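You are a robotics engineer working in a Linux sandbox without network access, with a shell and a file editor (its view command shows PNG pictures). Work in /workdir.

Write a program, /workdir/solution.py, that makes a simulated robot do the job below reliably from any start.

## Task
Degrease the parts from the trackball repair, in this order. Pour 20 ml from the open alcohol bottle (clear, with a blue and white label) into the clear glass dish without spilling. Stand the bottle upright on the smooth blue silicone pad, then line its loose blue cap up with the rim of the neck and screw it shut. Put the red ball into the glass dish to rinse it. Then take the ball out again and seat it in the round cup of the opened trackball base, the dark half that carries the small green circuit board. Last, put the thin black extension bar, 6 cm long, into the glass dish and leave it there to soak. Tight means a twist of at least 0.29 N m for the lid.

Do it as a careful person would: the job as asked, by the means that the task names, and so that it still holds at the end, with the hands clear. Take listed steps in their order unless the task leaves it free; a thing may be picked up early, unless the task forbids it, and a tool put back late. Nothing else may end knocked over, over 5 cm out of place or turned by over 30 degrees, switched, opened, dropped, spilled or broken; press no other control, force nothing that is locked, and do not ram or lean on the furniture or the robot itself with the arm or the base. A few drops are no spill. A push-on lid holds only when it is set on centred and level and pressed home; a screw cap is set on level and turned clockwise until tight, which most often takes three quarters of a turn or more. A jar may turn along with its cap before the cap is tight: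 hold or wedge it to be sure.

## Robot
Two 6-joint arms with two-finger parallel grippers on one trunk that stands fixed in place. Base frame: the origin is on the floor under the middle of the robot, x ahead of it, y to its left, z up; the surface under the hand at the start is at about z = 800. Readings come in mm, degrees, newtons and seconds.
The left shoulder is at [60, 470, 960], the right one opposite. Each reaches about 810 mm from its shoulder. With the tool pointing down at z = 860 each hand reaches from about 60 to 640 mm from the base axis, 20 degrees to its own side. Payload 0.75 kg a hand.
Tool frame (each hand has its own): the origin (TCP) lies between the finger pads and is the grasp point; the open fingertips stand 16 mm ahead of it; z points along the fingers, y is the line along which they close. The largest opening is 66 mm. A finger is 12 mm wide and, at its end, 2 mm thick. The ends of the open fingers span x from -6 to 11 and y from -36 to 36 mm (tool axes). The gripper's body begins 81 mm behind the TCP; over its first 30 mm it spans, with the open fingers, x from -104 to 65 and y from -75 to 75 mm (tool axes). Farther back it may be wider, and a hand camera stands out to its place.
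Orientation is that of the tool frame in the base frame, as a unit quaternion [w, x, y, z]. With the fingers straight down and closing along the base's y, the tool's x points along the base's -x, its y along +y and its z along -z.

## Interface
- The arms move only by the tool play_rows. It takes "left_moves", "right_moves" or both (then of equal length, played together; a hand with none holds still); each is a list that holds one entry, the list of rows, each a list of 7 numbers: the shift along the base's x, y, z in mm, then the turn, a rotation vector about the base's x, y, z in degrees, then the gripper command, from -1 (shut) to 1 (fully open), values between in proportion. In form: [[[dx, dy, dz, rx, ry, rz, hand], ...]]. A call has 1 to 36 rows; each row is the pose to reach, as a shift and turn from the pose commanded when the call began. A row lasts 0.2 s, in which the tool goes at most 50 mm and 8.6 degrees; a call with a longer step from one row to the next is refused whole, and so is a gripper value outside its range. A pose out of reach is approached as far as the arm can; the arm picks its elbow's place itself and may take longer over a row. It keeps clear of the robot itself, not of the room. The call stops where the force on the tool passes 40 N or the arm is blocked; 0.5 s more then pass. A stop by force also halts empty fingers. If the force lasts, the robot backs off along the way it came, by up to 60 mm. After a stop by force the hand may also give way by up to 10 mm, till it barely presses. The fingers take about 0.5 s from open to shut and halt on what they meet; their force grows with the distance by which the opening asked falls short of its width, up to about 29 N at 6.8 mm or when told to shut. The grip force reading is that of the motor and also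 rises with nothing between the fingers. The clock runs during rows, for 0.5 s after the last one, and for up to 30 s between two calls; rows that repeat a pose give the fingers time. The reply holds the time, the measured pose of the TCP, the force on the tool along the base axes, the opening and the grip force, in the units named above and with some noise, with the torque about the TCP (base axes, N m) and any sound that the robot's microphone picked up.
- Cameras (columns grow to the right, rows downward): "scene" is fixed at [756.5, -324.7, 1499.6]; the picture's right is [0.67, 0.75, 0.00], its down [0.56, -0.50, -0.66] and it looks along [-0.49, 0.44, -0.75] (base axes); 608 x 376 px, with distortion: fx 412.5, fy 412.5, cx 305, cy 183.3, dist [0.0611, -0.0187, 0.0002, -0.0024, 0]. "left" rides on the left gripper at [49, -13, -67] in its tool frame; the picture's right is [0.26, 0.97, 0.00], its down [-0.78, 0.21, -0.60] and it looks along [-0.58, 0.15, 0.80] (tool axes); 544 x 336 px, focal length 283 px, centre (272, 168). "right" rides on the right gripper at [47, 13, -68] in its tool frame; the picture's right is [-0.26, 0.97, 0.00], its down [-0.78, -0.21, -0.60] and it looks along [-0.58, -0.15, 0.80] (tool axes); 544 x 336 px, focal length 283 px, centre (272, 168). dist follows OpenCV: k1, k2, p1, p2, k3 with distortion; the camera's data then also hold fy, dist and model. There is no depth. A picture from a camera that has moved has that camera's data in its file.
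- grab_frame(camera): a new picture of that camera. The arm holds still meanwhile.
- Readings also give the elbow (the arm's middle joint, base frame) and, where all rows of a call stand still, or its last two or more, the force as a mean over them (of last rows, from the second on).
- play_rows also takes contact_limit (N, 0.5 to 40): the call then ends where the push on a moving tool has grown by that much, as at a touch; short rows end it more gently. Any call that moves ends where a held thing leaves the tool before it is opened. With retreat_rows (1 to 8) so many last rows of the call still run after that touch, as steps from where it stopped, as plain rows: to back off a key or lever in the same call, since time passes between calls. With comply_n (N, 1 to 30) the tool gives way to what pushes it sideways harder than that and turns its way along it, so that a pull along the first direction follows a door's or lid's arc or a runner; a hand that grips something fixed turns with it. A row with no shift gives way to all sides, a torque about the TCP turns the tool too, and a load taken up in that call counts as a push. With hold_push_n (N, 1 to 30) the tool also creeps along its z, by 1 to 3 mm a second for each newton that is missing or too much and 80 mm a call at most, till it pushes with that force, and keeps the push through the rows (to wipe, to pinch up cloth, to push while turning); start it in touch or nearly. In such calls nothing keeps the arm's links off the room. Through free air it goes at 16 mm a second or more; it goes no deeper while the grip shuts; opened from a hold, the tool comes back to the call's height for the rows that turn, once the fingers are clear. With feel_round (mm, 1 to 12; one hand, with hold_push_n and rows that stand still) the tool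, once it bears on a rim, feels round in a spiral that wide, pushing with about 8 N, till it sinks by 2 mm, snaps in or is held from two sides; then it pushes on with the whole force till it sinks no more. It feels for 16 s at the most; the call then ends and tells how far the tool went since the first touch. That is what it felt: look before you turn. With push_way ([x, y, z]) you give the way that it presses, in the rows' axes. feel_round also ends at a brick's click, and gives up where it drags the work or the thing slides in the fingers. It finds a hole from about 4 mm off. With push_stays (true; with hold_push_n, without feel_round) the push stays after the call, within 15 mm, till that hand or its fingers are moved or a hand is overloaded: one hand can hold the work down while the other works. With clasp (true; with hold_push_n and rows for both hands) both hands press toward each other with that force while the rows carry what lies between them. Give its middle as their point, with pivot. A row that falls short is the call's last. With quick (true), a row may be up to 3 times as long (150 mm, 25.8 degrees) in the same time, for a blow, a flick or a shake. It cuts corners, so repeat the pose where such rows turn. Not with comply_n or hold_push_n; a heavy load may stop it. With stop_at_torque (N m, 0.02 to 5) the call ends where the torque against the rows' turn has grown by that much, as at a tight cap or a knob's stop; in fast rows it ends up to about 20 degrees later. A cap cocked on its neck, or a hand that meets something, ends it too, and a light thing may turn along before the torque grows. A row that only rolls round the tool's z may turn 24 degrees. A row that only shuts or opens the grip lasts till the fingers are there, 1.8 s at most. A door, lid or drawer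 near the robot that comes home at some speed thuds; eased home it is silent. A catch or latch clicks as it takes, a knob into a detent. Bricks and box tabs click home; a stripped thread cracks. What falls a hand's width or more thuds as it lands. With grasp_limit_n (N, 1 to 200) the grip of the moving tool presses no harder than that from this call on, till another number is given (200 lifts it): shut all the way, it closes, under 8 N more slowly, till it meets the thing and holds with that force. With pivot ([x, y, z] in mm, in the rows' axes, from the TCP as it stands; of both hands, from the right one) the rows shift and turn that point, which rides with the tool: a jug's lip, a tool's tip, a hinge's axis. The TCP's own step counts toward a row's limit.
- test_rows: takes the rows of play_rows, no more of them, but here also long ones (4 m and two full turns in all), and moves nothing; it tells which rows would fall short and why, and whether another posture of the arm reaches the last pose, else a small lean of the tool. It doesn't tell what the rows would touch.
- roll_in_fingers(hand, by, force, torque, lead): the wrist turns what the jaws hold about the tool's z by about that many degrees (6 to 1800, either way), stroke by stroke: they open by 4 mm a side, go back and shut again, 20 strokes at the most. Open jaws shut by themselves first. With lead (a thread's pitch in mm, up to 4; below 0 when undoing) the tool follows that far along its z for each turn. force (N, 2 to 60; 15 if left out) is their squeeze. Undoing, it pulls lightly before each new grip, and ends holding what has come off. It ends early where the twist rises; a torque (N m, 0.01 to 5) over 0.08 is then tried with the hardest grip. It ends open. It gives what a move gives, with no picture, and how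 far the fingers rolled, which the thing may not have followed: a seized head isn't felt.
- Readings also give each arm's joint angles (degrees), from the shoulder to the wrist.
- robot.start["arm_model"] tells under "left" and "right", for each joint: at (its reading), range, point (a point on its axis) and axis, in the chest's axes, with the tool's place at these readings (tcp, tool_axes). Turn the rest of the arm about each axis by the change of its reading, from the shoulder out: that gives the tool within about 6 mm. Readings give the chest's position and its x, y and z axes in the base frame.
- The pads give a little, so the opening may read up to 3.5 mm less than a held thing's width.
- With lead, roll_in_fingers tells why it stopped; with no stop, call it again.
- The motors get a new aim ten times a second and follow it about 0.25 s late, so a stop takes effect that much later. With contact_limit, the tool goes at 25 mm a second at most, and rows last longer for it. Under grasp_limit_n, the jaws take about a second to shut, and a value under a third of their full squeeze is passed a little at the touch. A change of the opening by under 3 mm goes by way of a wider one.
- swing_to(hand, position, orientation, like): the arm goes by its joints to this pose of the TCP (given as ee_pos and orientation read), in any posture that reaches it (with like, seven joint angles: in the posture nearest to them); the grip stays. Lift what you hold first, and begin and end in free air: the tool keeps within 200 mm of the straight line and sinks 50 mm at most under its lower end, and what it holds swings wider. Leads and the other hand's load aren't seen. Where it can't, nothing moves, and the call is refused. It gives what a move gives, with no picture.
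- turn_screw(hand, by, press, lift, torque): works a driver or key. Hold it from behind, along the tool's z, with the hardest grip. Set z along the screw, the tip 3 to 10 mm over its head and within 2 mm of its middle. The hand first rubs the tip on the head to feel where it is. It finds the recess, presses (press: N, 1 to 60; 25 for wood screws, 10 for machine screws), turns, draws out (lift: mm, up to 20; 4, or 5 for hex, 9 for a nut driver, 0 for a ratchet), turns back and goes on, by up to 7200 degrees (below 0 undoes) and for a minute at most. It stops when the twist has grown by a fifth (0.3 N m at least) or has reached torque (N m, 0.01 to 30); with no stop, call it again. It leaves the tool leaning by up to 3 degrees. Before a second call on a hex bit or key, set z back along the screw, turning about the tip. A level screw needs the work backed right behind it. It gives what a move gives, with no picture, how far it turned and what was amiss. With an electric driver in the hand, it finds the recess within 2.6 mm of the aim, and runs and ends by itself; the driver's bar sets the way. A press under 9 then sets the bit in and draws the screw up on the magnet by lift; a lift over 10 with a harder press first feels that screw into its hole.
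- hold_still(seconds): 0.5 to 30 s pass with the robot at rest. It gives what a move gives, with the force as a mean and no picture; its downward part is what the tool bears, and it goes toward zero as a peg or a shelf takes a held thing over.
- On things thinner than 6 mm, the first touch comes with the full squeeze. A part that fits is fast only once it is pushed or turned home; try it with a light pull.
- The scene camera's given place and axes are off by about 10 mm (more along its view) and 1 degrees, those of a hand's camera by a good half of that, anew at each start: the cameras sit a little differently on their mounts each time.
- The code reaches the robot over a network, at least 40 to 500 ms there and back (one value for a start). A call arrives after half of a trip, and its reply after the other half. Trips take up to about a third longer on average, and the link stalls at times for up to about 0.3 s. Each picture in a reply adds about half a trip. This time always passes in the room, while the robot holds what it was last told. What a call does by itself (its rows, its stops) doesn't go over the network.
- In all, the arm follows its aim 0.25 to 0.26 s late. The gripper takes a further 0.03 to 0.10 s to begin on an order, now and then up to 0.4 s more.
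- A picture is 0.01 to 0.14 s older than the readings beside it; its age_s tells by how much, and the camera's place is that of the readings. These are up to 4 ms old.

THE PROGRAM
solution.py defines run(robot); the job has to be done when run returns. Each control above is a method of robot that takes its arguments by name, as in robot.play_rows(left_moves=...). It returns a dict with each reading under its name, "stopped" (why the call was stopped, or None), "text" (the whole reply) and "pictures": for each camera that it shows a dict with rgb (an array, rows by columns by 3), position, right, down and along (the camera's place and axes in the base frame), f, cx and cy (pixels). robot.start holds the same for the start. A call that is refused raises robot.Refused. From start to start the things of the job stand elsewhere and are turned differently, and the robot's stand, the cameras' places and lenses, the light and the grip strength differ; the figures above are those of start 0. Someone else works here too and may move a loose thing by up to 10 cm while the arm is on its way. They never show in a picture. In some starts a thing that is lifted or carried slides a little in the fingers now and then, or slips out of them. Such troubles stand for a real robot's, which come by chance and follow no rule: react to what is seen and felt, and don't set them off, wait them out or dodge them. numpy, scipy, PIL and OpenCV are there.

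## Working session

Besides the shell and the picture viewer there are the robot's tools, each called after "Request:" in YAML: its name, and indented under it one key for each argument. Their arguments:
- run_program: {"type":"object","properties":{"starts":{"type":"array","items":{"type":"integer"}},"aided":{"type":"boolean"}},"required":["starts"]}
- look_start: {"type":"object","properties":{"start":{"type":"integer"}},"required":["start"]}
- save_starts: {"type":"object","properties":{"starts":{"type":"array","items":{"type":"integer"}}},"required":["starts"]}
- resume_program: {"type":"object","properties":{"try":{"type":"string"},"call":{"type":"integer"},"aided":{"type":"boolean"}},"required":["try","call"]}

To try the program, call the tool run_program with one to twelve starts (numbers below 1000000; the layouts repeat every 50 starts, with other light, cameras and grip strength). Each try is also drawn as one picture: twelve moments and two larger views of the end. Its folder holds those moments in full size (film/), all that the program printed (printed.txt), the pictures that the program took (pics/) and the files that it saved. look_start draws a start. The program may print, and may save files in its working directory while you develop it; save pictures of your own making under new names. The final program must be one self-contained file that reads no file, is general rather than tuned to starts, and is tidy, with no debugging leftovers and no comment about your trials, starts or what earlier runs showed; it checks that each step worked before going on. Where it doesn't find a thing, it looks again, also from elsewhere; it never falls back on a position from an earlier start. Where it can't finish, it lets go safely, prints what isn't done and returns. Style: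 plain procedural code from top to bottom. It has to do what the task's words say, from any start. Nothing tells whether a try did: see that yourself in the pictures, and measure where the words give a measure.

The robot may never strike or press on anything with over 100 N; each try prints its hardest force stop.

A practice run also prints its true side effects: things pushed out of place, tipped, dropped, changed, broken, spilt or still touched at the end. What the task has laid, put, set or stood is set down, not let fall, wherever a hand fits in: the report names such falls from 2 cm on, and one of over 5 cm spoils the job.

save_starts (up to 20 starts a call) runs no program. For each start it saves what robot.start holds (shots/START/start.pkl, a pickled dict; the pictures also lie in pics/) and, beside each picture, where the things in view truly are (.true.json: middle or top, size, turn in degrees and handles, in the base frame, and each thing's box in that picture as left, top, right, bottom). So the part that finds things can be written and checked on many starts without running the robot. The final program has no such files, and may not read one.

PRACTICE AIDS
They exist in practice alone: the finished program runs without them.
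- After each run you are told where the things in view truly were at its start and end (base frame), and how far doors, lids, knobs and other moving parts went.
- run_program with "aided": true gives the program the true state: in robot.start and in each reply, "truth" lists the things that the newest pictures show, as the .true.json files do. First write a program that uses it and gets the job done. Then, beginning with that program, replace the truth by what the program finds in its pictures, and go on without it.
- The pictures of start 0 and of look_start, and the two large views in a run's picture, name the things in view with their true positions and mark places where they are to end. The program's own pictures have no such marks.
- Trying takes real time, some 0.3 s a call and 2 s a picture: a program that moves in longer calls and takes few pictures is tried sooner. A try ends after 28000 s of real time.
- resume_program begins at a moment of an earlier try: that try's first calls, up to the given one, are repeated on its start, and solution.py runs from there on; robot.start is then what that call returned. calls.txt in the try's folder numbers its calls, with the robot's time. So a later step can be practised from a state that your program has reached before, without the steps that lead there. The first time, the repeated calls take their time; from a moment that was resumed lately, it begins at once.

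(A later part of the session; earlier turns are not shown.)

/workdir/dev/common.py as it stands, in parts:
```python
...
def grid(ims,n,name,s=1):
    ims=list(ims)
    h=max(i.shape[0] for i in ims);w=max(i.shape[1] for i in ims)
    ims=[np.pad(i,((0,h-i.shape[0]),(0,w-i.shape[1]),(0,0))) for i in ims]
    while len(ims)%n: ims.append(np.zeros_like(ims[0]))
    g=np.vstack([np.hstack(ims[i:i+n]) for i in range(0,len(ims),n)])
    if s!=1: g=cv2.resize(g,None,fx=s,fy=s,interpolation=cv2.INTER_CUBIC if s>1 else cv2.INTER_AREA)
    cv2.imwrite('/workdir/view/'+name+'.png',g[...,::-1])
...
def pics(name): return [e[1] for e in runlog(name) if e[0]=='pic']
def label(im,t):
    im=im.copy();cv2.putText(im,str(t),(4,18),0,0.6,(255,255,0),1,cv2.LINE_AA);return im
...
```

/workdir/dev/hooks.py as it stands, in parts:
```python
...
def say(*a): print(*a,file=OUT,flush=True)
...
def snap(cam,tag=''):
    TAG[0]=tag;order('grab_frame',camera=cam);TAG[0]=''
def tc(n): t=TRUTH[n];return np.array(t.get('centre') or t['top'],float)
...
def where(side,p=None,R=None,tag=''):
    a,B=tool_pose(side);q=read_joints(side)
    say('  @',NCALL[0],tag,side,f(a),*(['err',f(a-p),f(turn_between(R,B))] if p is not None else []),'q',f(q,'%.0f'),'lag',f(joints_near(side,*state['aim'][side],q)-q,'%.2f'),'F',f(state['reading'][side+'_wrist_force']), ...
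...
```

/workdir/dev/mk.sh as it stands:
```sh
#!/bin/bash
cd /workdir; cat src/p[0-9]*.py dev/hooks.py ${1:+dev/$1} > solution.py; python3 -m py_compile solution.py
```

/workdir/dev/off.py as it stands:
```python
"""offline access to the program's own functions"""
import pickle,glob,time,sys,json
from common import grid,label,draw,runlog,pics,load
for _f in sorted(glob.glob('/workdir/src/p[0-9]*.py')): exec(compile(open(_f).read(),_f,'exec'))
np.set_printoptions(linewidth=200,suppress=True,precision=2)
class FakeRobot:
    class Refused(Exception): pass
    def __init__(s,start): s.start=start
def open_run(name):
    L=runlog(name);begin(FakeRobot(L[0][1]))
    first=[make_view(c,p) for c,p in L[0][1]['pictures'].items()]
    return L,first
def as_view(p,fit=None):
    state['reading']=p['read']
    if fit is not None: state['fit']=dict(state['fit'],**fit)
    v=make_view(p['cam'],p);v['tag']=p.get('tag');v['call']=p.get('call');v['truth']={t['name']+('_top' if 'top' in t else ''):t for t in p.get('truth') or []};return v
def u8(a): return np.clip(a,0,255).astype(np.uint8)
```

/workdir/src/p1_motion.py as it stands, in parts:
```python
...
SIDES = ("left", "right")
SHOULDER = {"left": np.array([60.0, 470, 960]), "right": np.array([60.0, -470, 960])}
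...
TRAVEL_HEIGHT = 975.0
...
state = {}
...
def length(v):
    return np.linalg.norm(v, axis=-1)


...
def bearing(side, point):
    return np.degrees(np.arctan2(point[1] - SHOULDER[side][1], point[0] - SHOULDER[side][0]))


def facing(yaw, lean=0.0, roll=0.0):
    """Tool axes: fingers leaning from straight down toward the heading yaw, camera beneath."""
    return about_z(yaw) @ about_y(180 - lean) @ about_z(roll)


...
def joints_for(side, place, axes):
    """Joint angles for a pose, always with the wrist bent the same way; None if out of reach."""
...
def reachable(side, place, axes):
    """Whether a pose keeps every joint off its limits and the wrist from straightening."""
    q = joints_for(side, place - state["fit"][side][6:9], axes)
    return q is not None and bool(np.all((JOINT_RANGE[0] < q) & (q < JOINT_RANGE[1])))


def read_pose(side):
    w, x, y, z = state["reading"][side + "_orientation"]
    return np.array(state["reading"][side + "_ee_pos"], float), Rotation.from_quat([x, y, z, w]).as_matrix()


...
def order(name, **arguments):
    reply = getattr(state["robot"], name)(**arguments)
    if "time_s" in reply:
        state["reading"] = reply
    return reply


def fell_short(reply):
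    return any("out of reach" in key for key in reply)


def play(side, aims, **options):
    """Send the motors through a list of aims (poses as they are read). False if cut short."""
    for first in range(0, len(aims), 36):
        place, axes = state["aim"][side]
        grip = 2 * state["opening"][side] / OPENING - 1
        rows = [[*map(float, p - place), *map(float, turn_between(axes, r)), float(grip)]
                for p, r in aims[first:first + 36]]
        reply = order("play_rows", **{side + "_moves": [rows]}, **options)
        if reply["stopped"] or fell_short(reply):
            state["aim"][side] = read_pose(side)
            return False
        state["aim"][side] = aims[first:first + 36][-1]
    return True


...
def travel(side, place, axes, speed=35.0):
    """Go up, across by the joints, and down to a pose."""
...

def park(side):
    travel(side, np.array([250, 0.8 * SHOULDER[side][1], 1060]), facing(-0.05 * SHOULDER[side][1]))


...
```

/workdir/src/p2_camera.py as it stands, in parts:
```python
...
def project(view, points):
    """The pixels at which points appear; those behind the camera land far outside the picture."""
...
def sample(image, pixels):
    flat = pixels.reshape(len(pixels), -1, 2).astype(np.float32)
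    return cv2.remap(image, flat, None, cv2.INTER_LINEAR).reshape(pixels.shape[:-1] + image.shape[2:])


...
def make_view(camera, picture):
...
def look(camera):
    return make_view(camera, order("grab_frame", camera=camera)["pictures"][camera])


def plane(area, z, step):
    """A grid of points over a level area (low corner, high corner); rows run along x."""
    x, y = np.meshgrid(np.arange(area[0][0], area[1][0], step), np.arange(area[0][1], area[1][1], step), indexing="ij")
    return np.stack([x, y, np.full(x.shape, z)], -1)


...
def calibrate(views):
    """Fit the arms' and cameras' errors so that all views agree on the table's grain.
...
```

View /workdir/start0/pics/000_scene.png

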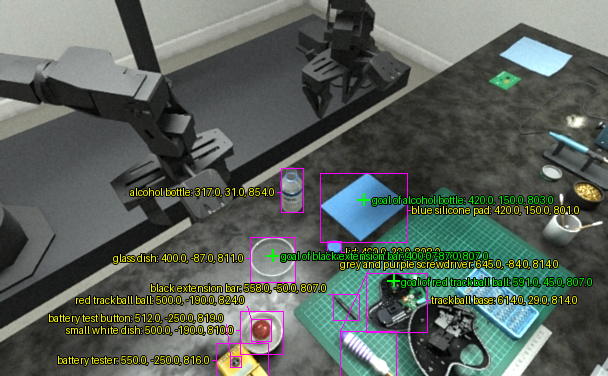

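```bash
cd /workdir/dev && cat > t.py <<'E'
from off import *
L,first=open_run('013_start1')
P=pics('013_start1');fit=P[-1]['fit']
V=[as_view(p,fit) for p in P if p['tag']=='survey']
grid([label(u8(v['rgb']),i) for i,v in enumerate(V[:16])],4,'a',0.8)
E
python3 t.py
```

```text
(no output)
```

View /workdir/view/a.png

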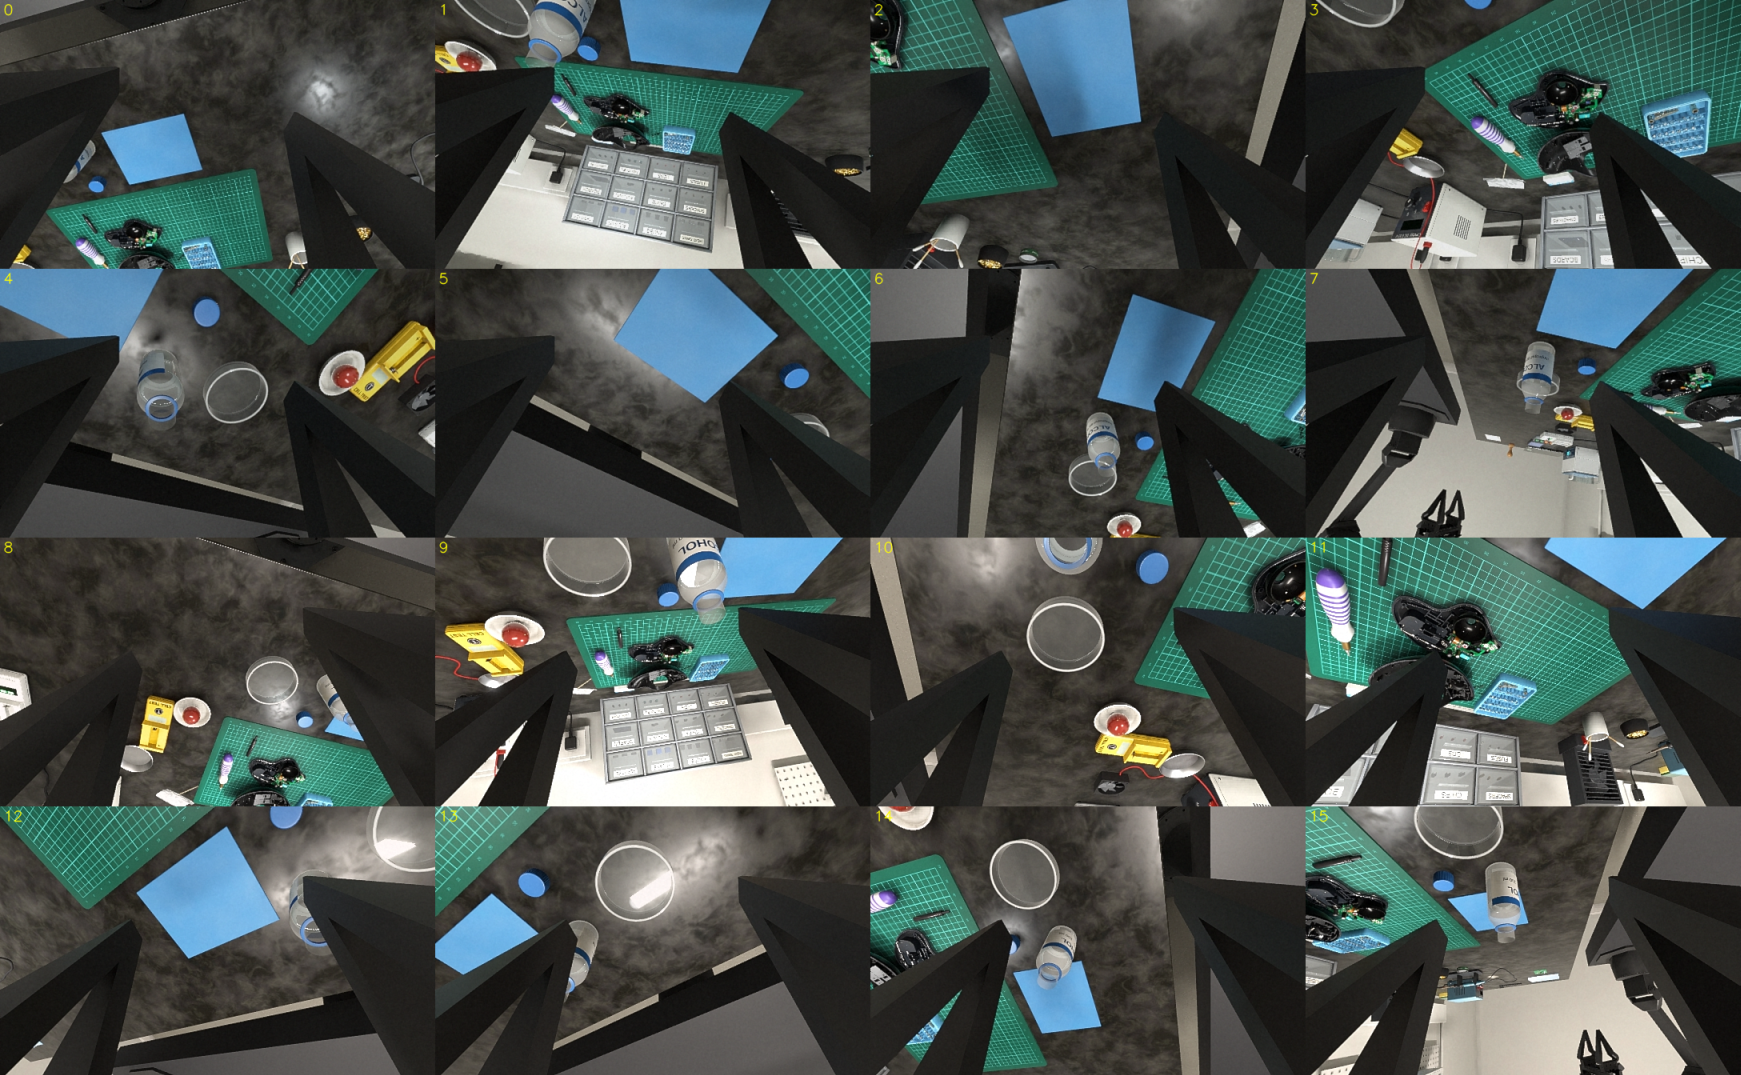

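```bash
cd /workdir && python3 - <<'E'
s=open('src/p1_motion.py').read()
s=s.replace('''        if reply["stopped"] or fell_short(reply):
            state["aim"][side] = read_pose(side)
            return False''','''        if reply["stopped"] or fell_short(reply):
            state["aim"].update({hand: read_pose(hand) for hand in (SIDES if reply["stopped"] else [side])})
            return False''')
s=s.replace('''def park(side):
    travel(side, np.array([250, 0.8 * SHOULDER[side][1], 1060]), facing(-0.05 * SHOULDER[side][1]))
''','''def restate_aim(side):
    """Name the arm's aim outright, since rows only tell how it changes."""
    place, axes = state["aim"][side]
    order("swing_to", hand=side, position=place.tolist(), like=list(state["reading"][side + "_joint angles"]),
          orientation=np.roll(Rotation.from_matrix(axes).as_quat(), 1).tolist())


def park(side):
    travel(side, np.array([250, 0.8 * SHOULDER[side][1], 1060]), facing(-0.05 * SHOULDER[side][1]))
    restate_aim(side)
''')
open('src/p1_motion.py','w').write(s)
E
cat > dev/e8.py <<'E'
SURVEY = [((260, -250, 1080), 30, -10, 0), ((280, -130, 985), 15, 25, 0), ((390, -60, 985), -60, 0, 0),
          ((430, -60, 985), 50, 10, 0), ((450, -20, 985), 50, 35, -130), ((430, -170, 1000), 160, 0, 0),
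          ((300, -130, 1040), 90, -10, 0), ((340, -220, 980), 95, 35, 0), ((470, -150, 980), 40, 45, 140)]
def survey():
    views=[make_view(c,p) for c,p in state['robot'].start['pictures'].items()]
    for side in SIDES: restate_aim(side);where(side)
    park('right')
    for side,m in (('left',-1),('right',1)):
        for place,yaw,lean,roll in SURVEY:
            p,R=np.array(place,float)*[1,m,1],facing(m*yaw,lean,m*roll)
            travel(side,p,R);where(side,p,R,'survey');TAG[0]='survey';views.append(look(side))
        park(side);where(side)
    views.append(look('scene'));TAG[0]=''
    say(calibrate(views));say(state['fit'])
    return views
def vantages(side,target):
    mount,ma=state['mount'][side]
    for off,lean,roll in ((0,40,150),(0,55,150),(0,70,150),(0,-10,0),(0,40,-150),(0,55,-150),(0,70,-150),(60,0,0),(-60,0,0)):
        R=facing(bearing(side,target)+off,lean,roll);d=R@ma[:,2];m=R@mount
        p=target+d*(TRAVEL_HEIGHT+m[2]-target[2])/d[2]-m
        if reachable(side,p,R) and joints_for(side,p,R)[2]>40: yield p,R
def exp(robot):
    survey()
    for side,names in (('right',["trackball's ball cup_top",'black extension bar','red trackball ball','glass dish','alcohol bottle']),('left',["trackball's ball cup_top",'lid','alcohol bottle'])):
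        for n in names:
            for p in list(vantages(side,tc(n)))[:1]:
                travel(side,*p);where(side,*p,n);snap(side,n)
        park(side)
    snap('scene','end')
E
cd dev; cat > t.py <<'E'
from off import *
L,first=open_run('013_start1')
exec(open('e8.py').read())
for place,yaw,lean,roll in SURVEY: print(joints_for('right',np.array(place,float),facing(yaw,lean,roll)))
for t in ([591,95,820],[591,-5,820],[558,0,807],[500,-240,824],[297,-271,820],[240,168,860],[240,-146,860],[460,20,816]):
  for side in SIDES: print(t,side,[joints_for(side,*p).round().astype(int)[[2,4,5]].tolist() for p in vantages(side,np.array(t,float))])
E
python3 t.py; ./mk.sh e8.py
```

```text
[ 45.9   -5.45  93.09   2.79 101.97  16.24]
[ 66.48   0.46 107.71 -23.    57.82  61.44]
[ 51.17  36.68  49.56  -0.    93.76 111.17]
[47.8  34.15 54.55  0.39 81.31 -2.23]
[  48.87   26.21   74.22    0.93   44.58 -131.59]
[  39.04   24.02   67.91    0.     88.07 -120.96]
[ 57.36  17.08  71.51  -5.45  99.81 -33.18]
[ 25.11  -2.8  116.16  38.64  59.61 -87.93]
[ 37.22   9.15 105.57   5.66  20.4  132.73]
[591, 95, 820] left [[72, 39, 164], [121, 26, -59], [66, 41, -154]]
[591, 95, 820] right [[48, 29, 156]]
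[591, -5, 820] left [[44, 51, 160], [107, 21, -64]]
[591, -5, 820] right [[48, 49, -160], [108, 21, 63]]
[558, 0, 807] left [[59, 44, 163], [116, 25, -62], [50, 47, -154]]
[558, 0, 807] right [[50, 47, 154], [59, 44, -163], [115, 25, 62]]
[500, -240, 824] left []
[500, -240, 824] right [[110, 25, 158], [79, 91, 3], [150, 36, 63], [88, 78, -71], [71, 84, 73]]
[297, -271, 820] left [[47, 30, -155]]
[297, -271, 820] right [[144, 27, 167], [160, 18, -156], [122, 82, 5], [145, 34, 163], [159, 44, 119], [127, 73, -80], [116, 72, 82]]
[240, 168, 860] left [[154, 21, -124], [111, 82, -3], [137, 24, -161], [108, 73, -74], [117, 72, 72]]
[240, 168, 860] right [[59, 43, 153], [65, 41, -159], [111, 21, 55]]
[240, -146, 860] left [[73, 38, 160], [116, 23, -54], [68, 40, -153]]
[240, -146, 860] right [[134, 23, 161], [165, 24, -52], [107, 83, 3], [151, 18, 121], [165, 41, 79], [113, 73, -71], [104, 74, 74]]
[460, 20, 816] left [[87, 33, 167], [132, 30, -59], [82, 34, -155], [53, 91, 69]]
[460, 20, 816] right [[72, 38, 155], [78, 36, -165], [125, 28, 59]]
```

Request:
run_program:
  starts: [2,3,4,5,6,7]
  aided: true

```text
start 2: the program ran to its end; ended at 143 s after 60 calls; force stops 0; side effects: none; picture: runs/014_start2/film.png
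truly, at the start (base frame, mm): alcohol bottle middle [313.0, -44.0, 854.0], turned -7.0 degrees; glass dish middle [348.0, -249.0, 811.0], turned -26.0 degrees; blue silicone pad top [420.0, 100.0, 803.0], turned -90.0 degrees; red trackball ball middle [500.0, -240.0, 824.0], turned -90.0 degrees; trackball's ball cup top [591.0, -5.0, 807.0], turned -90.0 degrees; black extension bar middle [558.0, -100.0, 807.0], turned -90.0 degrees; blue silicone pad middle [420.0, 100.0, 801.0], turned -90.0 degrees; lid middle [460.0, -30.0, 808.0], turned -90.0 degrees; battery test button middle [512.0, -300.0, 819.0], slid to -0.0 (shut 0.0, open 2.0); small white dish middle [500.0, -240.0, 810.0], turned -90.0 degrees; battery tester middle [550.0, -300.0, 816.0], turned -90.0 degrees; cooling fan rotor middle [560.0, -440.0, 810.0], turned to -0.0 degrees (shut 0.0, open 360.0); small cooling fan middle [560.0, -440.0, 809.0], turned -90.0 degrees; trackball base middle [614.0, -21.0, 814.0], turned -90.0 degrees
truly, at the end (base frame, mm): alcohol bottle middle [313.0, -44.0, 854.0], turned -7.0 degrees; glass dish middle [348.0, -249.0, 811.0], turned -26.0 degrees; blue silicone pad top [420.0, 100.0, 803.0], turned -90.0 degrees; red trackball ball middle [500.0, -240.0, 824.0], turned -90.0 degrees; trackball's ball cup top [591.0, -5.0, 807.0], turned -90.0 degrees; black extension bar middle [558.0, -100.0, 807.0], turned -90.0 degrees; small nut socket middle [685.0, 80.0, 815.0], turned -90.0 degrees; crocodile clip jaw middle [685.0, 97.0, 816.0], turned to -0.0 degrees (shut 0.0, open 24.0); green grid mat middle [651.0, 49.0, 801.0], turned -90.0 degrees; steel crocodile clip middle [685.0, 99.0, 813.0], turned -90.0 degrees; scroll wheel middle [702.0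, 18.0, 821.0], turned to 0.0 degrees (shut 0.0, open 360.0); 3.2 mm cross screwdriver bit middle [702.0, 80.0, 815.0], turned -90.0 degrees; small nut socket middle [685.0, 128.0, 815.0], turned -90.0 degrees; 1.9 mm cross screwdriver bit middle [702.0, 88.0, 815.0], turned -90.0 degrees; 2.7 mm cross screwdriver bit middle [702.0, 95.0, 815.0], turned -90.0 degrees; 1.4 mm cross screwdriver bit middle [702.0, 103.0, 815.0], turned -90.0 degrees
truly, parts that move: battery test button slides from 0 (shut) to 2 (open) mm: -0 at the start, -0 to -0 on the way, -0 at the end; cooling fan rotor turns from 0 (shut) to 360 (open) degrees: -0 at the start, -0 to -0 on the way, -0 at the end; charge button slides from 0 (shut) to 2 (open) mm: -0 at the start, -0 to -0 on the way, -0 at the end; crocodile clip jaw turns from 0 (shut) to 24 (open) degrees: -0 at the start, -0 to -0 on the way, -0 at the end; scroll wheel turns from 0 (shut) to 360 (open) degrees: 0 at the start, 0 to 0 on the way, 0 at the end; battery tester contact slides from 0 (shut) to 3 (open) mm: -0 at the start, -0 to -0 on the way, -0 at the end
EXCEPTION y", line 624, in vantages
    if reachable(side,p,R) and joints_for(side,p,R)[2]>40: yield p,R
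                               ~~~~~~~~~~~~~~~~~~~~^^^
TypeError: 'NoneType' object is not subscriptable

start 3: the program ran to its end; ended at 179 s after 67 calls; force stops 0; side effects: none; picture: runs/014_start3/film.png
truly, at the start (base frame, mm): alcohol bottle middle [254.0, 117.0, 854.0], turned -110.0 degrees; glass dish middle [391.0, -109.0, 811.0], turned 12.0 degrees; blue silicone pad top [420.0, 200.0, 803.0], turned -90.0 degrees; red trackball ball middle [500.0, -140.0, 824.0], turned -90.0 degrees; trackball's ball cup top [591.0, 95.0, 807.0], turned -90.0 degrees; black extension bar middle [558.0, 0.0, 807.0], turned -90.0 degrees; blue silicone pad middle [420.0, 200.0, 801.0], turned -90.0 degrees; lid middle [460.0, 70.0, 808.0], turned -90.0 degrees; small white dish middle [500.0, -140.0, 810.0], turned -90.0 degrees; battery test button middle [512.0, -200.0, 819.0], slid to -0.0 (shut 0.0, open 2.0); battery tester middle [550.0, -200.0, 816.0], turned -90.0 degrees; grey and purple screwdriver middle [645.0, -34.0, 814.0], turned 97.0 degrees; trackball base middle [614.0, 79.0, 814.0], turned -90.0 degrees; cooling fan rotor middle [560.0, -340.0, 810.0], turned to -0.0 degrees (shut 0.0, open 360.0); small cooling fan middle [560.0, -340.0, 809.0], turned -90.0 degrees; green grid mat middle [651.0, 149.0, 801.0], turned -90.0 degrees
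truly, at the end (base frame, mm): alcohol bottle middle [254.0, 117.0, 854.0], turned -110.0 degrees; glass dish middle [391.0, -109.0, 811.0], turned 12.0 degrees; blue silicone pad top [420.0, 200.0, 803.0], turned -90.0 degrees; red trackball ball middle [500.0, -140.0, 824.0], turned -90.0 degrees; trackball's ball cup top [591.0, 95.0, 807.0], turned -90.0 degrees; black extension bar middle [558.0, 0.0, 807.0], turned -90.0 degrees; blue silicone pad middle [420.0, 200.0, 801.0], turned -90.0 degrees; battery test button middle [512.0, -200.0, 819.0], slid to -0.0 (shut 0.0, open 2.0); cooling fan rotor middle [560.0, -340.0, 810.0], turned to -0.0 degrees (shut 0.0, open 360.0); small cooling fan middle [560.0, -340.0, 809.0], turned -90.0 degrees; battery charger middle [570.0, -480.0, 819.0], turned -90.0 degrees; small white dish middle [500.0, -140.0, 810.0], turned -90.0 degrees; battery tester middle [550.0, -200.0, 816.0], turned -90.0 degrees
truly, parts that move: battery test button slides from 0 (shut) to 2 (open) mm: -0 at the start, -0 to -0 on the way, -0 at the end; cooling fan rotor turns from 0 (shut) to 360 (open) degrees: -0 at the start, -0 to -0 on the way, -0 at the end; scroll wheel turns from 0 (shut) to 360 (open) degrees: 0 at the start, 0 to 0 on the way, 0 at the end; crocodile clip jaw turns from 0 (shut) to 24 (open) degrees: -0 at the start, -0 to -0 on the way, -0 at the end; battery tester contact slides from 0 (shut) to 3 (open) mm: -0 at the start, -0 to -0 on the way, -0 at the end

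start 4: the program ran to its end; ended at 180 s after 68 calls; force stops 0; side effects: none; picture: runs/014_start4/film.png
truly, at the start (base frame, mm): alcohol bottle middle [296.0, -36.0, 854.0], turned 4.0 degrees; glass dish middle [376.0, -146.0, 811.0], turned 64.0 degrees; blue silicone pad top [420.0, 150.0, 803.0], turned -90.0 degrees; red trackball ball middle [500.0, -190.0, 824.0], turned -90.0 degrees; trackball's ball cup top [591.0, 45.0, 807.0], turned -90.0 degrees; black extension bar middle [558.0, -50.0, 807.0], turned -90.0 degrees; blue silicone pad middle [420.0, 150.0, 801.0], turned -90.0 degrees; lid middle [460.0, 20.0, 808.0], turned -90.0 degrees; small white dish middle [500.0, -190.0, 810.0], turned -90.0 degrees; battery test button middle [512.0, -250.0, 819.0], slid to -0.0 (shut 0.0, open 2.0); trackball base middle [614.0, 29.0, 814.0], turned -90.0 degrees; green grid mat middle [651.0, 99.0, 801.0], turned -90.0 degrees; battery tester middle [550.0, -250.0, 816.0], turned -90.0 degrees; steel crocodile clip middle [685.0, 149.0, 813.0], turned -90.0 degrees; grey and purple screwdriver middle [645.0, -84.0, 814.0], turned 97.0 degrees; scroll wheel middle [702.0, 68.0, 821.0], turned to 0.0 degrees (shut 0.0, open 360.0)
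truly, at the end (base frame, mm): alcohol bottle middle [296.0, -36.0, 854.0], turned 4.0 degrees; glass dish middle [376.0, -146.0, 811.0], turned 64.0 degrees; blue silicone pad top [420.0, 150.0, 803.0], turned -90.0 degrees; red trackball ball middle [500.0, -190.0, 824.0], turned -90.0 degrees; trackball's ball cup top [591.0, 45.0, 807.0], turned -90.0 degrees; black extension bar middle [558.0, -50.0, 807.0], turned -90.0 degrees; blue silicone pad middle [420.0, 150.0, 801.0], turned -90.0 degrees; battery test button middle [512.0, -250.0, 819.0], slid to -0.0 (shut 0.0, open 2.0); cooling fan rotor middle [560.0, -390.0, 810.0], turned to -0.0 degrees (shut 0.0, open 360.0); small cooling fan middle [560.0, -390.0, 809.0], turned -90.0 degrees; small white dish middle [500.0, -190.0, 810.0], turned -90.0 degrees; charge button middle [540.0, -550.0, 825.0], slid to -0.0 (shut 0.0, open 2.0); battery tester middle [550.0, -250.0, 816.0], turned -90.0 degrees; left charger contact middle [568.0, -516.0, 834.0], slid to -0.0 (shut 0.0, open 3.0); right charger contact middle [568.0, -544.0, 834.0], slid to -0.0 (shut 0.0, open 3.0); battery charger middle [570.0, -530.0, 819.0], turned -90.0 degrees
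truly, parts that move: battery test button slides from 0 (shut) to 2 (open) mm: -0 at the start, -0 to -0 on the way, -0 at the end; scroll wheel turns from 0 (shut) to 360 (open) degrees: 0 at the start, 0 to 0 on the way, 0 at the end; cooling fan rotor turns from 0 (shut) to 360 (open) degrees: -0 at the start, -0 to -0 on the way, -0 at the end; charge button slides from 0 (shut) to 2 (open) mm: -0 at the start, -0 to -0 on the way, -0 at the end; left charger contact slides from 0 (shut) to 3 (open) mm: -0 at the start, -0 to -0 on the way, -0 at the end; right charger contact slides from 0 (shut) to 3 (open) mm: -0 at the start, -0 to -0 on the way, -0 at the end; crocodile clip jaw turns from 0 (shut) to 24 (open) degrees: -0 at the start, -0 to -0 on the way, -0 at the end; battery tester contact slides from 0 (shut) to 3 (open) mm: -0 at the start, -0 to -0 on the way, -0 at the end

start 5: the program ran to its end; ended at 179 s after 68 calls; force stops 0; side effects: none; picture: runs/014_start5/film.png
truly, at the start (base frame, mm): alcohol bottle middle [309.0, -29.0, 854.0], turned 148.0 degrees; glass dish middle [319.0, -145.0, 811.0], turned 44.0 degrees; blue silicone pad top [420.0, 150.0, 803.0], turned -90.0 degrees; red trackball ball middle [500.0, -190.0, 824.0], turned -90.0 degrees; trackball's ball cup top [591.0, 45.0, 807.0], turned -90.0 degrees; black extension bar middle [558.0, -50.0, 807.0], turned -90.0 degrees; blue silicone pad middle [420.0, 150.0, 801.0], turned -90.0 degrees; small white dish middle [500.0, -190.0, 810.0], turned -90.0 degrees; battery test button middle [512.0, -250.0, 819.0], slid to -0.0 (shut 0.0, open 2.0); lid middle [460.0, 20.0, 808.0], turned -90.0 degrees; battery tester middle [550.0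, -250.0, 816.0], turned -90.0 degrees; cooling fan rotor middle [560.0, -390.0, 810.0], turned to -0.0 degrees (shut 0.0, open 360.0); small cooling fan middle [560.0, -390.0, 809.0], turned -90.0 degrees; grey and purple screwdriver middle [645.0, -84.0, 814.0], turned 97.0 degrees; trackball base middle [614.0, 29.0, 814.0], turned -90.0 degrees; steel screw dish middle [665.0, -285.0, 809.0], turned -90.0 degrees
truly, at the end (base frame, mm): alcohol bottle middle [309.0, -29.0, 854.0], turned 148.0 degrees; glass dish middle [319.0, -145.0, 811.0], turned 44.0 degrees; blue silicone pad top [420.0, 150.0, 803.0], turned -90.0 degrees; red trackball ball middle [500.0, -190.0, 824.0], turned -90.0 degrees; trackball's ball cup top [591.0, 45.0, 807.0], turned -90.0 degrees; black extension bar middle [558.0, -50.0, 807.0], turned -90.0 degrees; battery test button middle [512.0, -250.0, 819.0], slid to -0.0 (shut 0.0, open 2.0); blue silicone pad middle [420.0, 150.0, 801.0], turned -90.0 degrees; cooling fan rotor middle [560.0, -390.0, 810.0], turned to -0.0 degrees (shut 0.0, open 360.0); small white dish middle [500.0, -190.0, 810.0], turned -90.0 degrees; small cooling fan middle [560.0, -390.0, 809.0], turned -90.0 degrees; battery tester middle [550.0, -250.0, 816.0], turned -90.0 degrees; battery charger middle [570.0, -530.0, 819.0], turned -90.0 degrees
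truly, parts that move: battery test button slides from 0 (shut) to 2 (open) mm: -0 at the start, -0 to -0 on the way, -0 at the end; cooling fan rotor turns from 0 (shut) to 360 (open) degrees: -0 at the start, -0 to -0 on the way, -0 at the end; crocodile clip jaw turns from 0 (shut) to 24 (open) degrees: -0 at the start, -0 to -0 on the way, -0 at the end; scroll wheel turns from 0 (shut) to 360 (open) degrees: 0 at the start, 0 to 0 on the way, 0 at the end; battery tester contact slides from 0 (shut) to 3 (open) mm: -0 at the start, -0 to -0 on the way, -0 at the end

start 6: the program ran to its end; ended at 172 s after 68 calls; force stops 0; side effects: none; picture: runs/014_start6/film.png
truly, at the start (base frame, mm): alcohol bottle middle [357.0, -22.0, 854.0], turned -71.0 degrees; glass dish middle [374.0, -172.0, 811.0], turned -58.0 degrees; blue silicone pad top [420.0, 150.0, 803.0], turned -90.0 degrees; red trackball ball middle [500.0, -190.0, 824.0], turned -90.0 degrees; trackball's ball cup top [591.0, 45.0, 807.0], turned -90.0 degrees; black extension bar middle [558.0, -50.0, 807.0], turned -90.0 degrees; blue silicone pad middle [420.0, 150.0, 801.0], turned -90.0 degrees; lid middle [460.0, 20.0, 808.0], turned -90.0 degrees; small white dish middle [500.0, -190.0, 810.0], turned -90.0 degrees; trackball base middle [614.0, 29.0, 814.0], turned -90.0 degrees; battery test button middle [512.0, -250.0, 819.0], slid to -0.0 (shut 0.0, open 2.0); green grid mat middle [651.0, 99.0, 801.0], turned -90.0 degrees; battery tester contact middle [548.0, -250.0, 828.0], slid to -0.0 (shut 0.0, open 3.0); steel crocodile clip middle [685.0, 149.0, 813.0], turned -90.0 degrees; battery tester middle [550.0, -250.0, 816.0], turned -90.0 degrees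; grey and purple screwdriver middle [645.0, -84.0, 814.0], turned 97.0 degrees
truly, at the end (base frame, mm): alcohol bottle middle [357.0, -22.0, 854.0], turned -71.0 degrees; glass dish middle [374.0, -172.0, 811.0], turned -58.0 degrees; red trackball ball middle [500.0, -190.0, 824.0], turned -90.0 degrees; trackball's ball cup top [591.0, 45.0, 807.0], turned -90.0 degrees; black extension bar middle [558.0, -50.0, 807.0], turned -90.0 degrees; blue silicone pad middle [420.0, 150.0, 801.0], turned -90.0 degrees; battery test button middle [512.0, -250.0, 819.0], slid to -0.0 (shut 0.0, open 2.0); battery tester contact middle [548.0, -250.0, 828.0], slid to -0.0 (shut 0.0, open 3.0); cooling fan rotor middle [560.0, -390.0, 810.0], turned to -0.0 degrees (shut 0.0, open 360.0); small white dish middle [500.0, -190.0, 810.0], turned -90.0 degrees; small cooling fan middle [560.0, -390.0, 809.0], turned -90.0 degrees; battery tester middle [550.0, -250.0, 816.0], turned -90.0 degrees; battery charger middle [570.0, -530.0, 819.0], turned -90.0 degrees
truly, parts that move: battery test button slides from 0 (shut) to 2 (open) mm: -0 at the start, -0 to -0 on the way, -0 at the end; battery tester contact slides from 0 (shut) to 3 (open) mm: -0 at the start, -0 to -0 on the way, -0 at the end; scroll wheel turns from 0 (shut) to 360 (open) degrees: 0 at the start, 0 to 0 on the way, 0 at the end; crocodile clip jaw turns from 0 (shut) to 24 (open) degrees: -0 at the start, -0 to -0 on the way, -0 at the end; cooling fan rotor turns from 0 (shut) to 360 (open) degrees: -0 at the start, -0 to -0 on the way, -0 at the end

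start 7: the program ran to its end; ended at 163 s after 67 calls; force stops 0; side effects: none; picture: runs/014_start7/film.png
truly, at the start (base frame, mm): alcohol bottle middle [297.0, -11.0, 854.0], turned -60.0 degrees; glass dish middle [352.0, -186.0, 811.0], turned -24.0 degrees; blue silicone pad top [420.0, 100.0, 803.0], turned -90.0 degrees; red trackball ball middle [500.0, -240.0, 824.0], turned -90.0 degrees; trackball's ball cup top [591.0, -5.0, 807.0], turned -90.0 degrees; black extension bar middle [558.0, -100.0, 807.0], turned -90.0 degrees; blue silicone pad middle [420.0, 100.0, 801.0], turned -90.0 degrees; lid middle [460.0, -30.0, 808.0], turned -90.0 degrees; trackball base middle [614.0, -21.0, 814.0], turned -90.0 degrees; small white dish middle [500.0, -240.0, 810.0], turned -90.0 degrees; green grid mat middle [651.0, 49.0, 801.0], turned -90.0 degrees; battery test button middle [512.0, -300.0, 819.0], slid to -0.0 (shut 0.0, open 2.0); crocodile clip jaw middle [685.0, 97.0, 816.0], turned to -0.0 degrees (shut 0.0, open 24.0); battery tester contact middle [548.0, -300.0, 828.0], slid to -0.0 (shut 0.0, open 3.0); steel crocodile clip middle [685.0, 99.0, 813.0], turned -90.0 degrees; small nut socket middle [685.0, 128.0, 815.0], turned -90.0 degrees
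truly, at the end (base frame, mm): alcohol bottle middle [297.0, -11.0, 854.0], turned -60.0 degrees; glass dish middle [352.0, -186.0, 811.0], turned -24.0 degrees; blue silicone pad top [420.0, 100.0, 803.0], turned -90.0 degrees; red trackball ball middle [500.0, -240.0, 824.0], turned -90.0 degrees; trackball's ball cup top [591.0, -5.0, 807.0], turned -90.0 degrees; black extension bar middle [558.0, -100.0, 807.0], turned -90.0 degrees; battery test button middle [512.0, -300.0, 819.0], slid to -0.0 (shut 0.0, open 2.0); small white dish middle [500.0, -240.0, 810.0], turned -90.0 degrees; battery tester contact middle [548.0, -300.0, 828.0], slid to -0.0 (shut 0.0, open 3.0); battery tester middle [550.0, -300.0, 816.0], turned -90.0 degrees; cooling fan rotor middle [560.0, -440.0, 810.0], turned to -0.0 degrees (shut 0.0, open 360.0); small cooling fan middle [560.0, -440.0, 809.0], turned -90.0 degrees; blue silicone pad middle [420.0, 100.0, 801.0], turned -90.0 degrees
truly, parts that move: battery test button slides from 0 (shut) to 2 (open) mm: -0 at the start, -0 to -0 on the way, -0 at the end; crocodile clip jaw turns from 0 (shut) to 24 (open) degrees: -0 at the start, -0 to -0 on the way, -0 at the end; battery tester contact slides from 0 (shut) to 3 (open) mm: -0 at the start, -0 to -0 on the way, -0 at the end; scroll wheel turns from 0 (shut) to 360 (open) degrees: 0 at the start, 0 to 0 on the way, 0 at the end; cooling fan rotor turns from 0 (shut) to 360 (open) degrees: -0 at the start, -0 to -0 on the way, -0 at the end
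```

```bash
cd /workdir; cut -c1-170 runs/014_start4/out.txt | sed -n '1,13p;36,50p'; grep -h "np.int64" runs/014_*/out.txt; grep -h '!!' runs/014_*/out.txt | cut -c1-200| head -5; cd dev; cat > t.py <<'E'
from off import *
ims=[]
for s in (3,4,5,6,7):
  L,first=open_run('014_start%d'%s)
  print(s,max(length(np.array(e[2][k+'_wrist_force'])) for e in L if e[0]=='play_rows' for k in SIDES))
  for p in pics('014_start%d'%s):
    if 'cup' in p['tag'] and s in (3,4,7):
        v=as_view(p,p['fit']);c=np.array(v['truth'][p['tag']]['top'])
        X=plane((c[:2]+[-45,-100],c[:2]+[85,70]),817,0.3)
        ims.append(label(u8(255*(sample(v['rgb'],project(v,X))/255)**.6),p['cam']+str((v['place']-c).round())))
grid(ims,3,'a')
E
python3 t.py
```

```text
  @ 1  left [338.0 105.0 1024.8] q [-53 21 68 0 92 -53] lag [0.06 -0.16 -0.27 -0.05 0.18 0.06] F [-4.1 4.6 0.2] M [-0.27 -0.18 0.03] gap 65.9
  @ 2  right [298.7 -191.9 1091.5] q [49 2 81 -0 97 49] lag [-0.00 -0.14 0.01 0.15 -0.05 0.13] F [0.0 0.2 3.3] M [0.07 -0.05 -0.03] gap 65.9
  @ 5 survey left [258.9 251.7 1078.5] err [-1.1 1.7 -1.5] [-0.3 0.4 0.0] q [-46 -6 94 -3 102 -16] lag [-0.18 -1.76 -0.19 0.05 0.56 -0.06] F [8.7 -10.3 3.5] M [-0.19 -0.3
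  @ 7 survey left [278.4 129.1 982.0] err [-1.6 -0.9 -3.0] [0.7 0.1 -0.2] q [-67 1 108 23 58 -62] lag [0.17 -0.33 0.61 0.21 -0.82 -0.13] F [0.6 -1.7 8.4] M [0.29 0.20 0.1
  @ 9 survey left [389.5 60.5 981.5] err [-0.5 0.5 -3.5] [-0.1 0.5 0.0] q [-51 37 50 -0 93 -111] lag [0.04 -0.03 -1.51 0.04 0.85 -0.43] F [-18.4 21.7 -8.5] M [-0.19 -0.33
  @ 11 survey left [430.8 61.2 973.9] err [0.8 1.2 -11.1] [0.9 0.7 -0.1] q [-48 35 55 -0 81 2] lag [0.09 -2.86 0.18 0.02 -0.38 0.09] F [16.2 -18.6 3.4] M [0.23 0.25 0.03]
  @ 13 survey left [447.7 18.4 980.4] err [-2.3 -1.6 -4.6] [0.2 0.5 -0.1] q [-49 27 74 -1 45 131] lag [0.02 -2.83 0.17 -0.21 -0.47 0.30] F [16.1 -16.9 1.7] M [0.28 0.15 0
  @ 15 survey left [429.3 170.7 1000.5] err [-0.7 0.7 0.5] [0.2 -0.1 0.1] q [-39 24 68 0 88 121] lag [0.22 -2.33 -0.84 0.05 0.19 -0.06] F [-0.6 0.1 -8.4] M [-0.26 -0.21 -
  @ 17 survey left [299.8 132.4 1039.0] err [-0.2 2.4 -1.0] [0.1 0.2 0.2] q [-57 17 72 5 100 33] lag [-0.41 -2.12 -0.30 0.39 0.39 -0.31] F [11.3 -15.0 3.0] M [-0.35 -0.10
  @ 19 survey left [342.1 220.9 984.5] err [2.1 0.9 4.5] [-0.3 -1.0 0.2] q [-25 -3 116 -39 59 88] lag [-0.03 -1.76 0.05 -0.31 -0.24 0.00] F [14.3 -7.1 0.9] M [0.18 0.27 -
  @ 21 survey left [470.0 150.2 978.6] err [0.0 0.2 -1.4] [0.1 -0.1 -0.1] q [-37 9 106 -6 20 -133] lag [-0.20 -0.15 -0.89 0.30 -0.04 -0.46] F [-9.4 8.6 0.3] M [0.15 0.35 
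  @ 24  left [249.3 378.0 1063.3] q [-26 -29 117 0 91 -3] lag [-0.03 -1.21 0.07 0.15 0.21 0.28] F [9.5 -4.0 3.8] M [-0.23 -0.24 0.00] gap 65.9
  @ 25 survey right [259.4 -249.7 1078.0] err [-0.6 0.3 -2.0] [-0.0 0.3 -0.3] q [46 -5 93 3 102 17] lag [0.24 0.10 -1.01 0.16 0.47 -0.01] F [-9.4 -9.3 -8.1] M [0.20 -0.33
  @ 54 alcohol bottle right [275.0 -34.6 976.4] err [-0.6 -1.4 1.4] [-0.1 -0.0 -0.0] q [64 5 110 -5 25 161] lag [0.21 0.07 -0.98 0.10 0.01 -0.05] F [-4.4 -12.9 -1.6] M [0
  @ 58 trackball's ball cup_top left [612.7 126.6 971.8] err [-0.4 -2.2 -3.2] [0.0 0.3 -0.2] q [-30 36 61 -10 43 160] lag [-0.07 -0.55 -0.46 -0.07 -0.35 0.10] F [-15.9 8.
  @ 61 lid left [439.6 201.1 972.6] err [1.6 0.3 -2.4] [0.4 0.6 0.4] q [-27 3 132 -140 30 -63] lag [0.14 -1.79 0.36 -0.48 0.67 0.10] F [13.8 -4.9 -6.9] M [-0.12 -0.22 -0.
  @ 64 alcohol bottle left [337.6 10.3 973.7] err [0.4 -0.4 -1.3] [0.4 -0.2 -0.2] q [-57 14 97 -12 29 163] lag [-0.06 -0.33 -0.59 -0.28 -0.33 0.27] F [-8.3 14.9 -2.9] M [
{'left': np.int64(10), 'right': np.int64(10)}
{'left': np.int64(10), 'right': np.int64(10)}
{'left': np.int64(10), 'right': np.int64(10)}
{'left': np.int64(10), 'right': np.int64(10)}
{'left': np.int64(10), 'right': np.int64(10)}
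{'left': np.int64(10), 'right': np.int64(10)}
3 28.43835438276976
4 29.69343361755255
5 29.68417086596828
6 31.742085627759245
7 29.911369075988482
```

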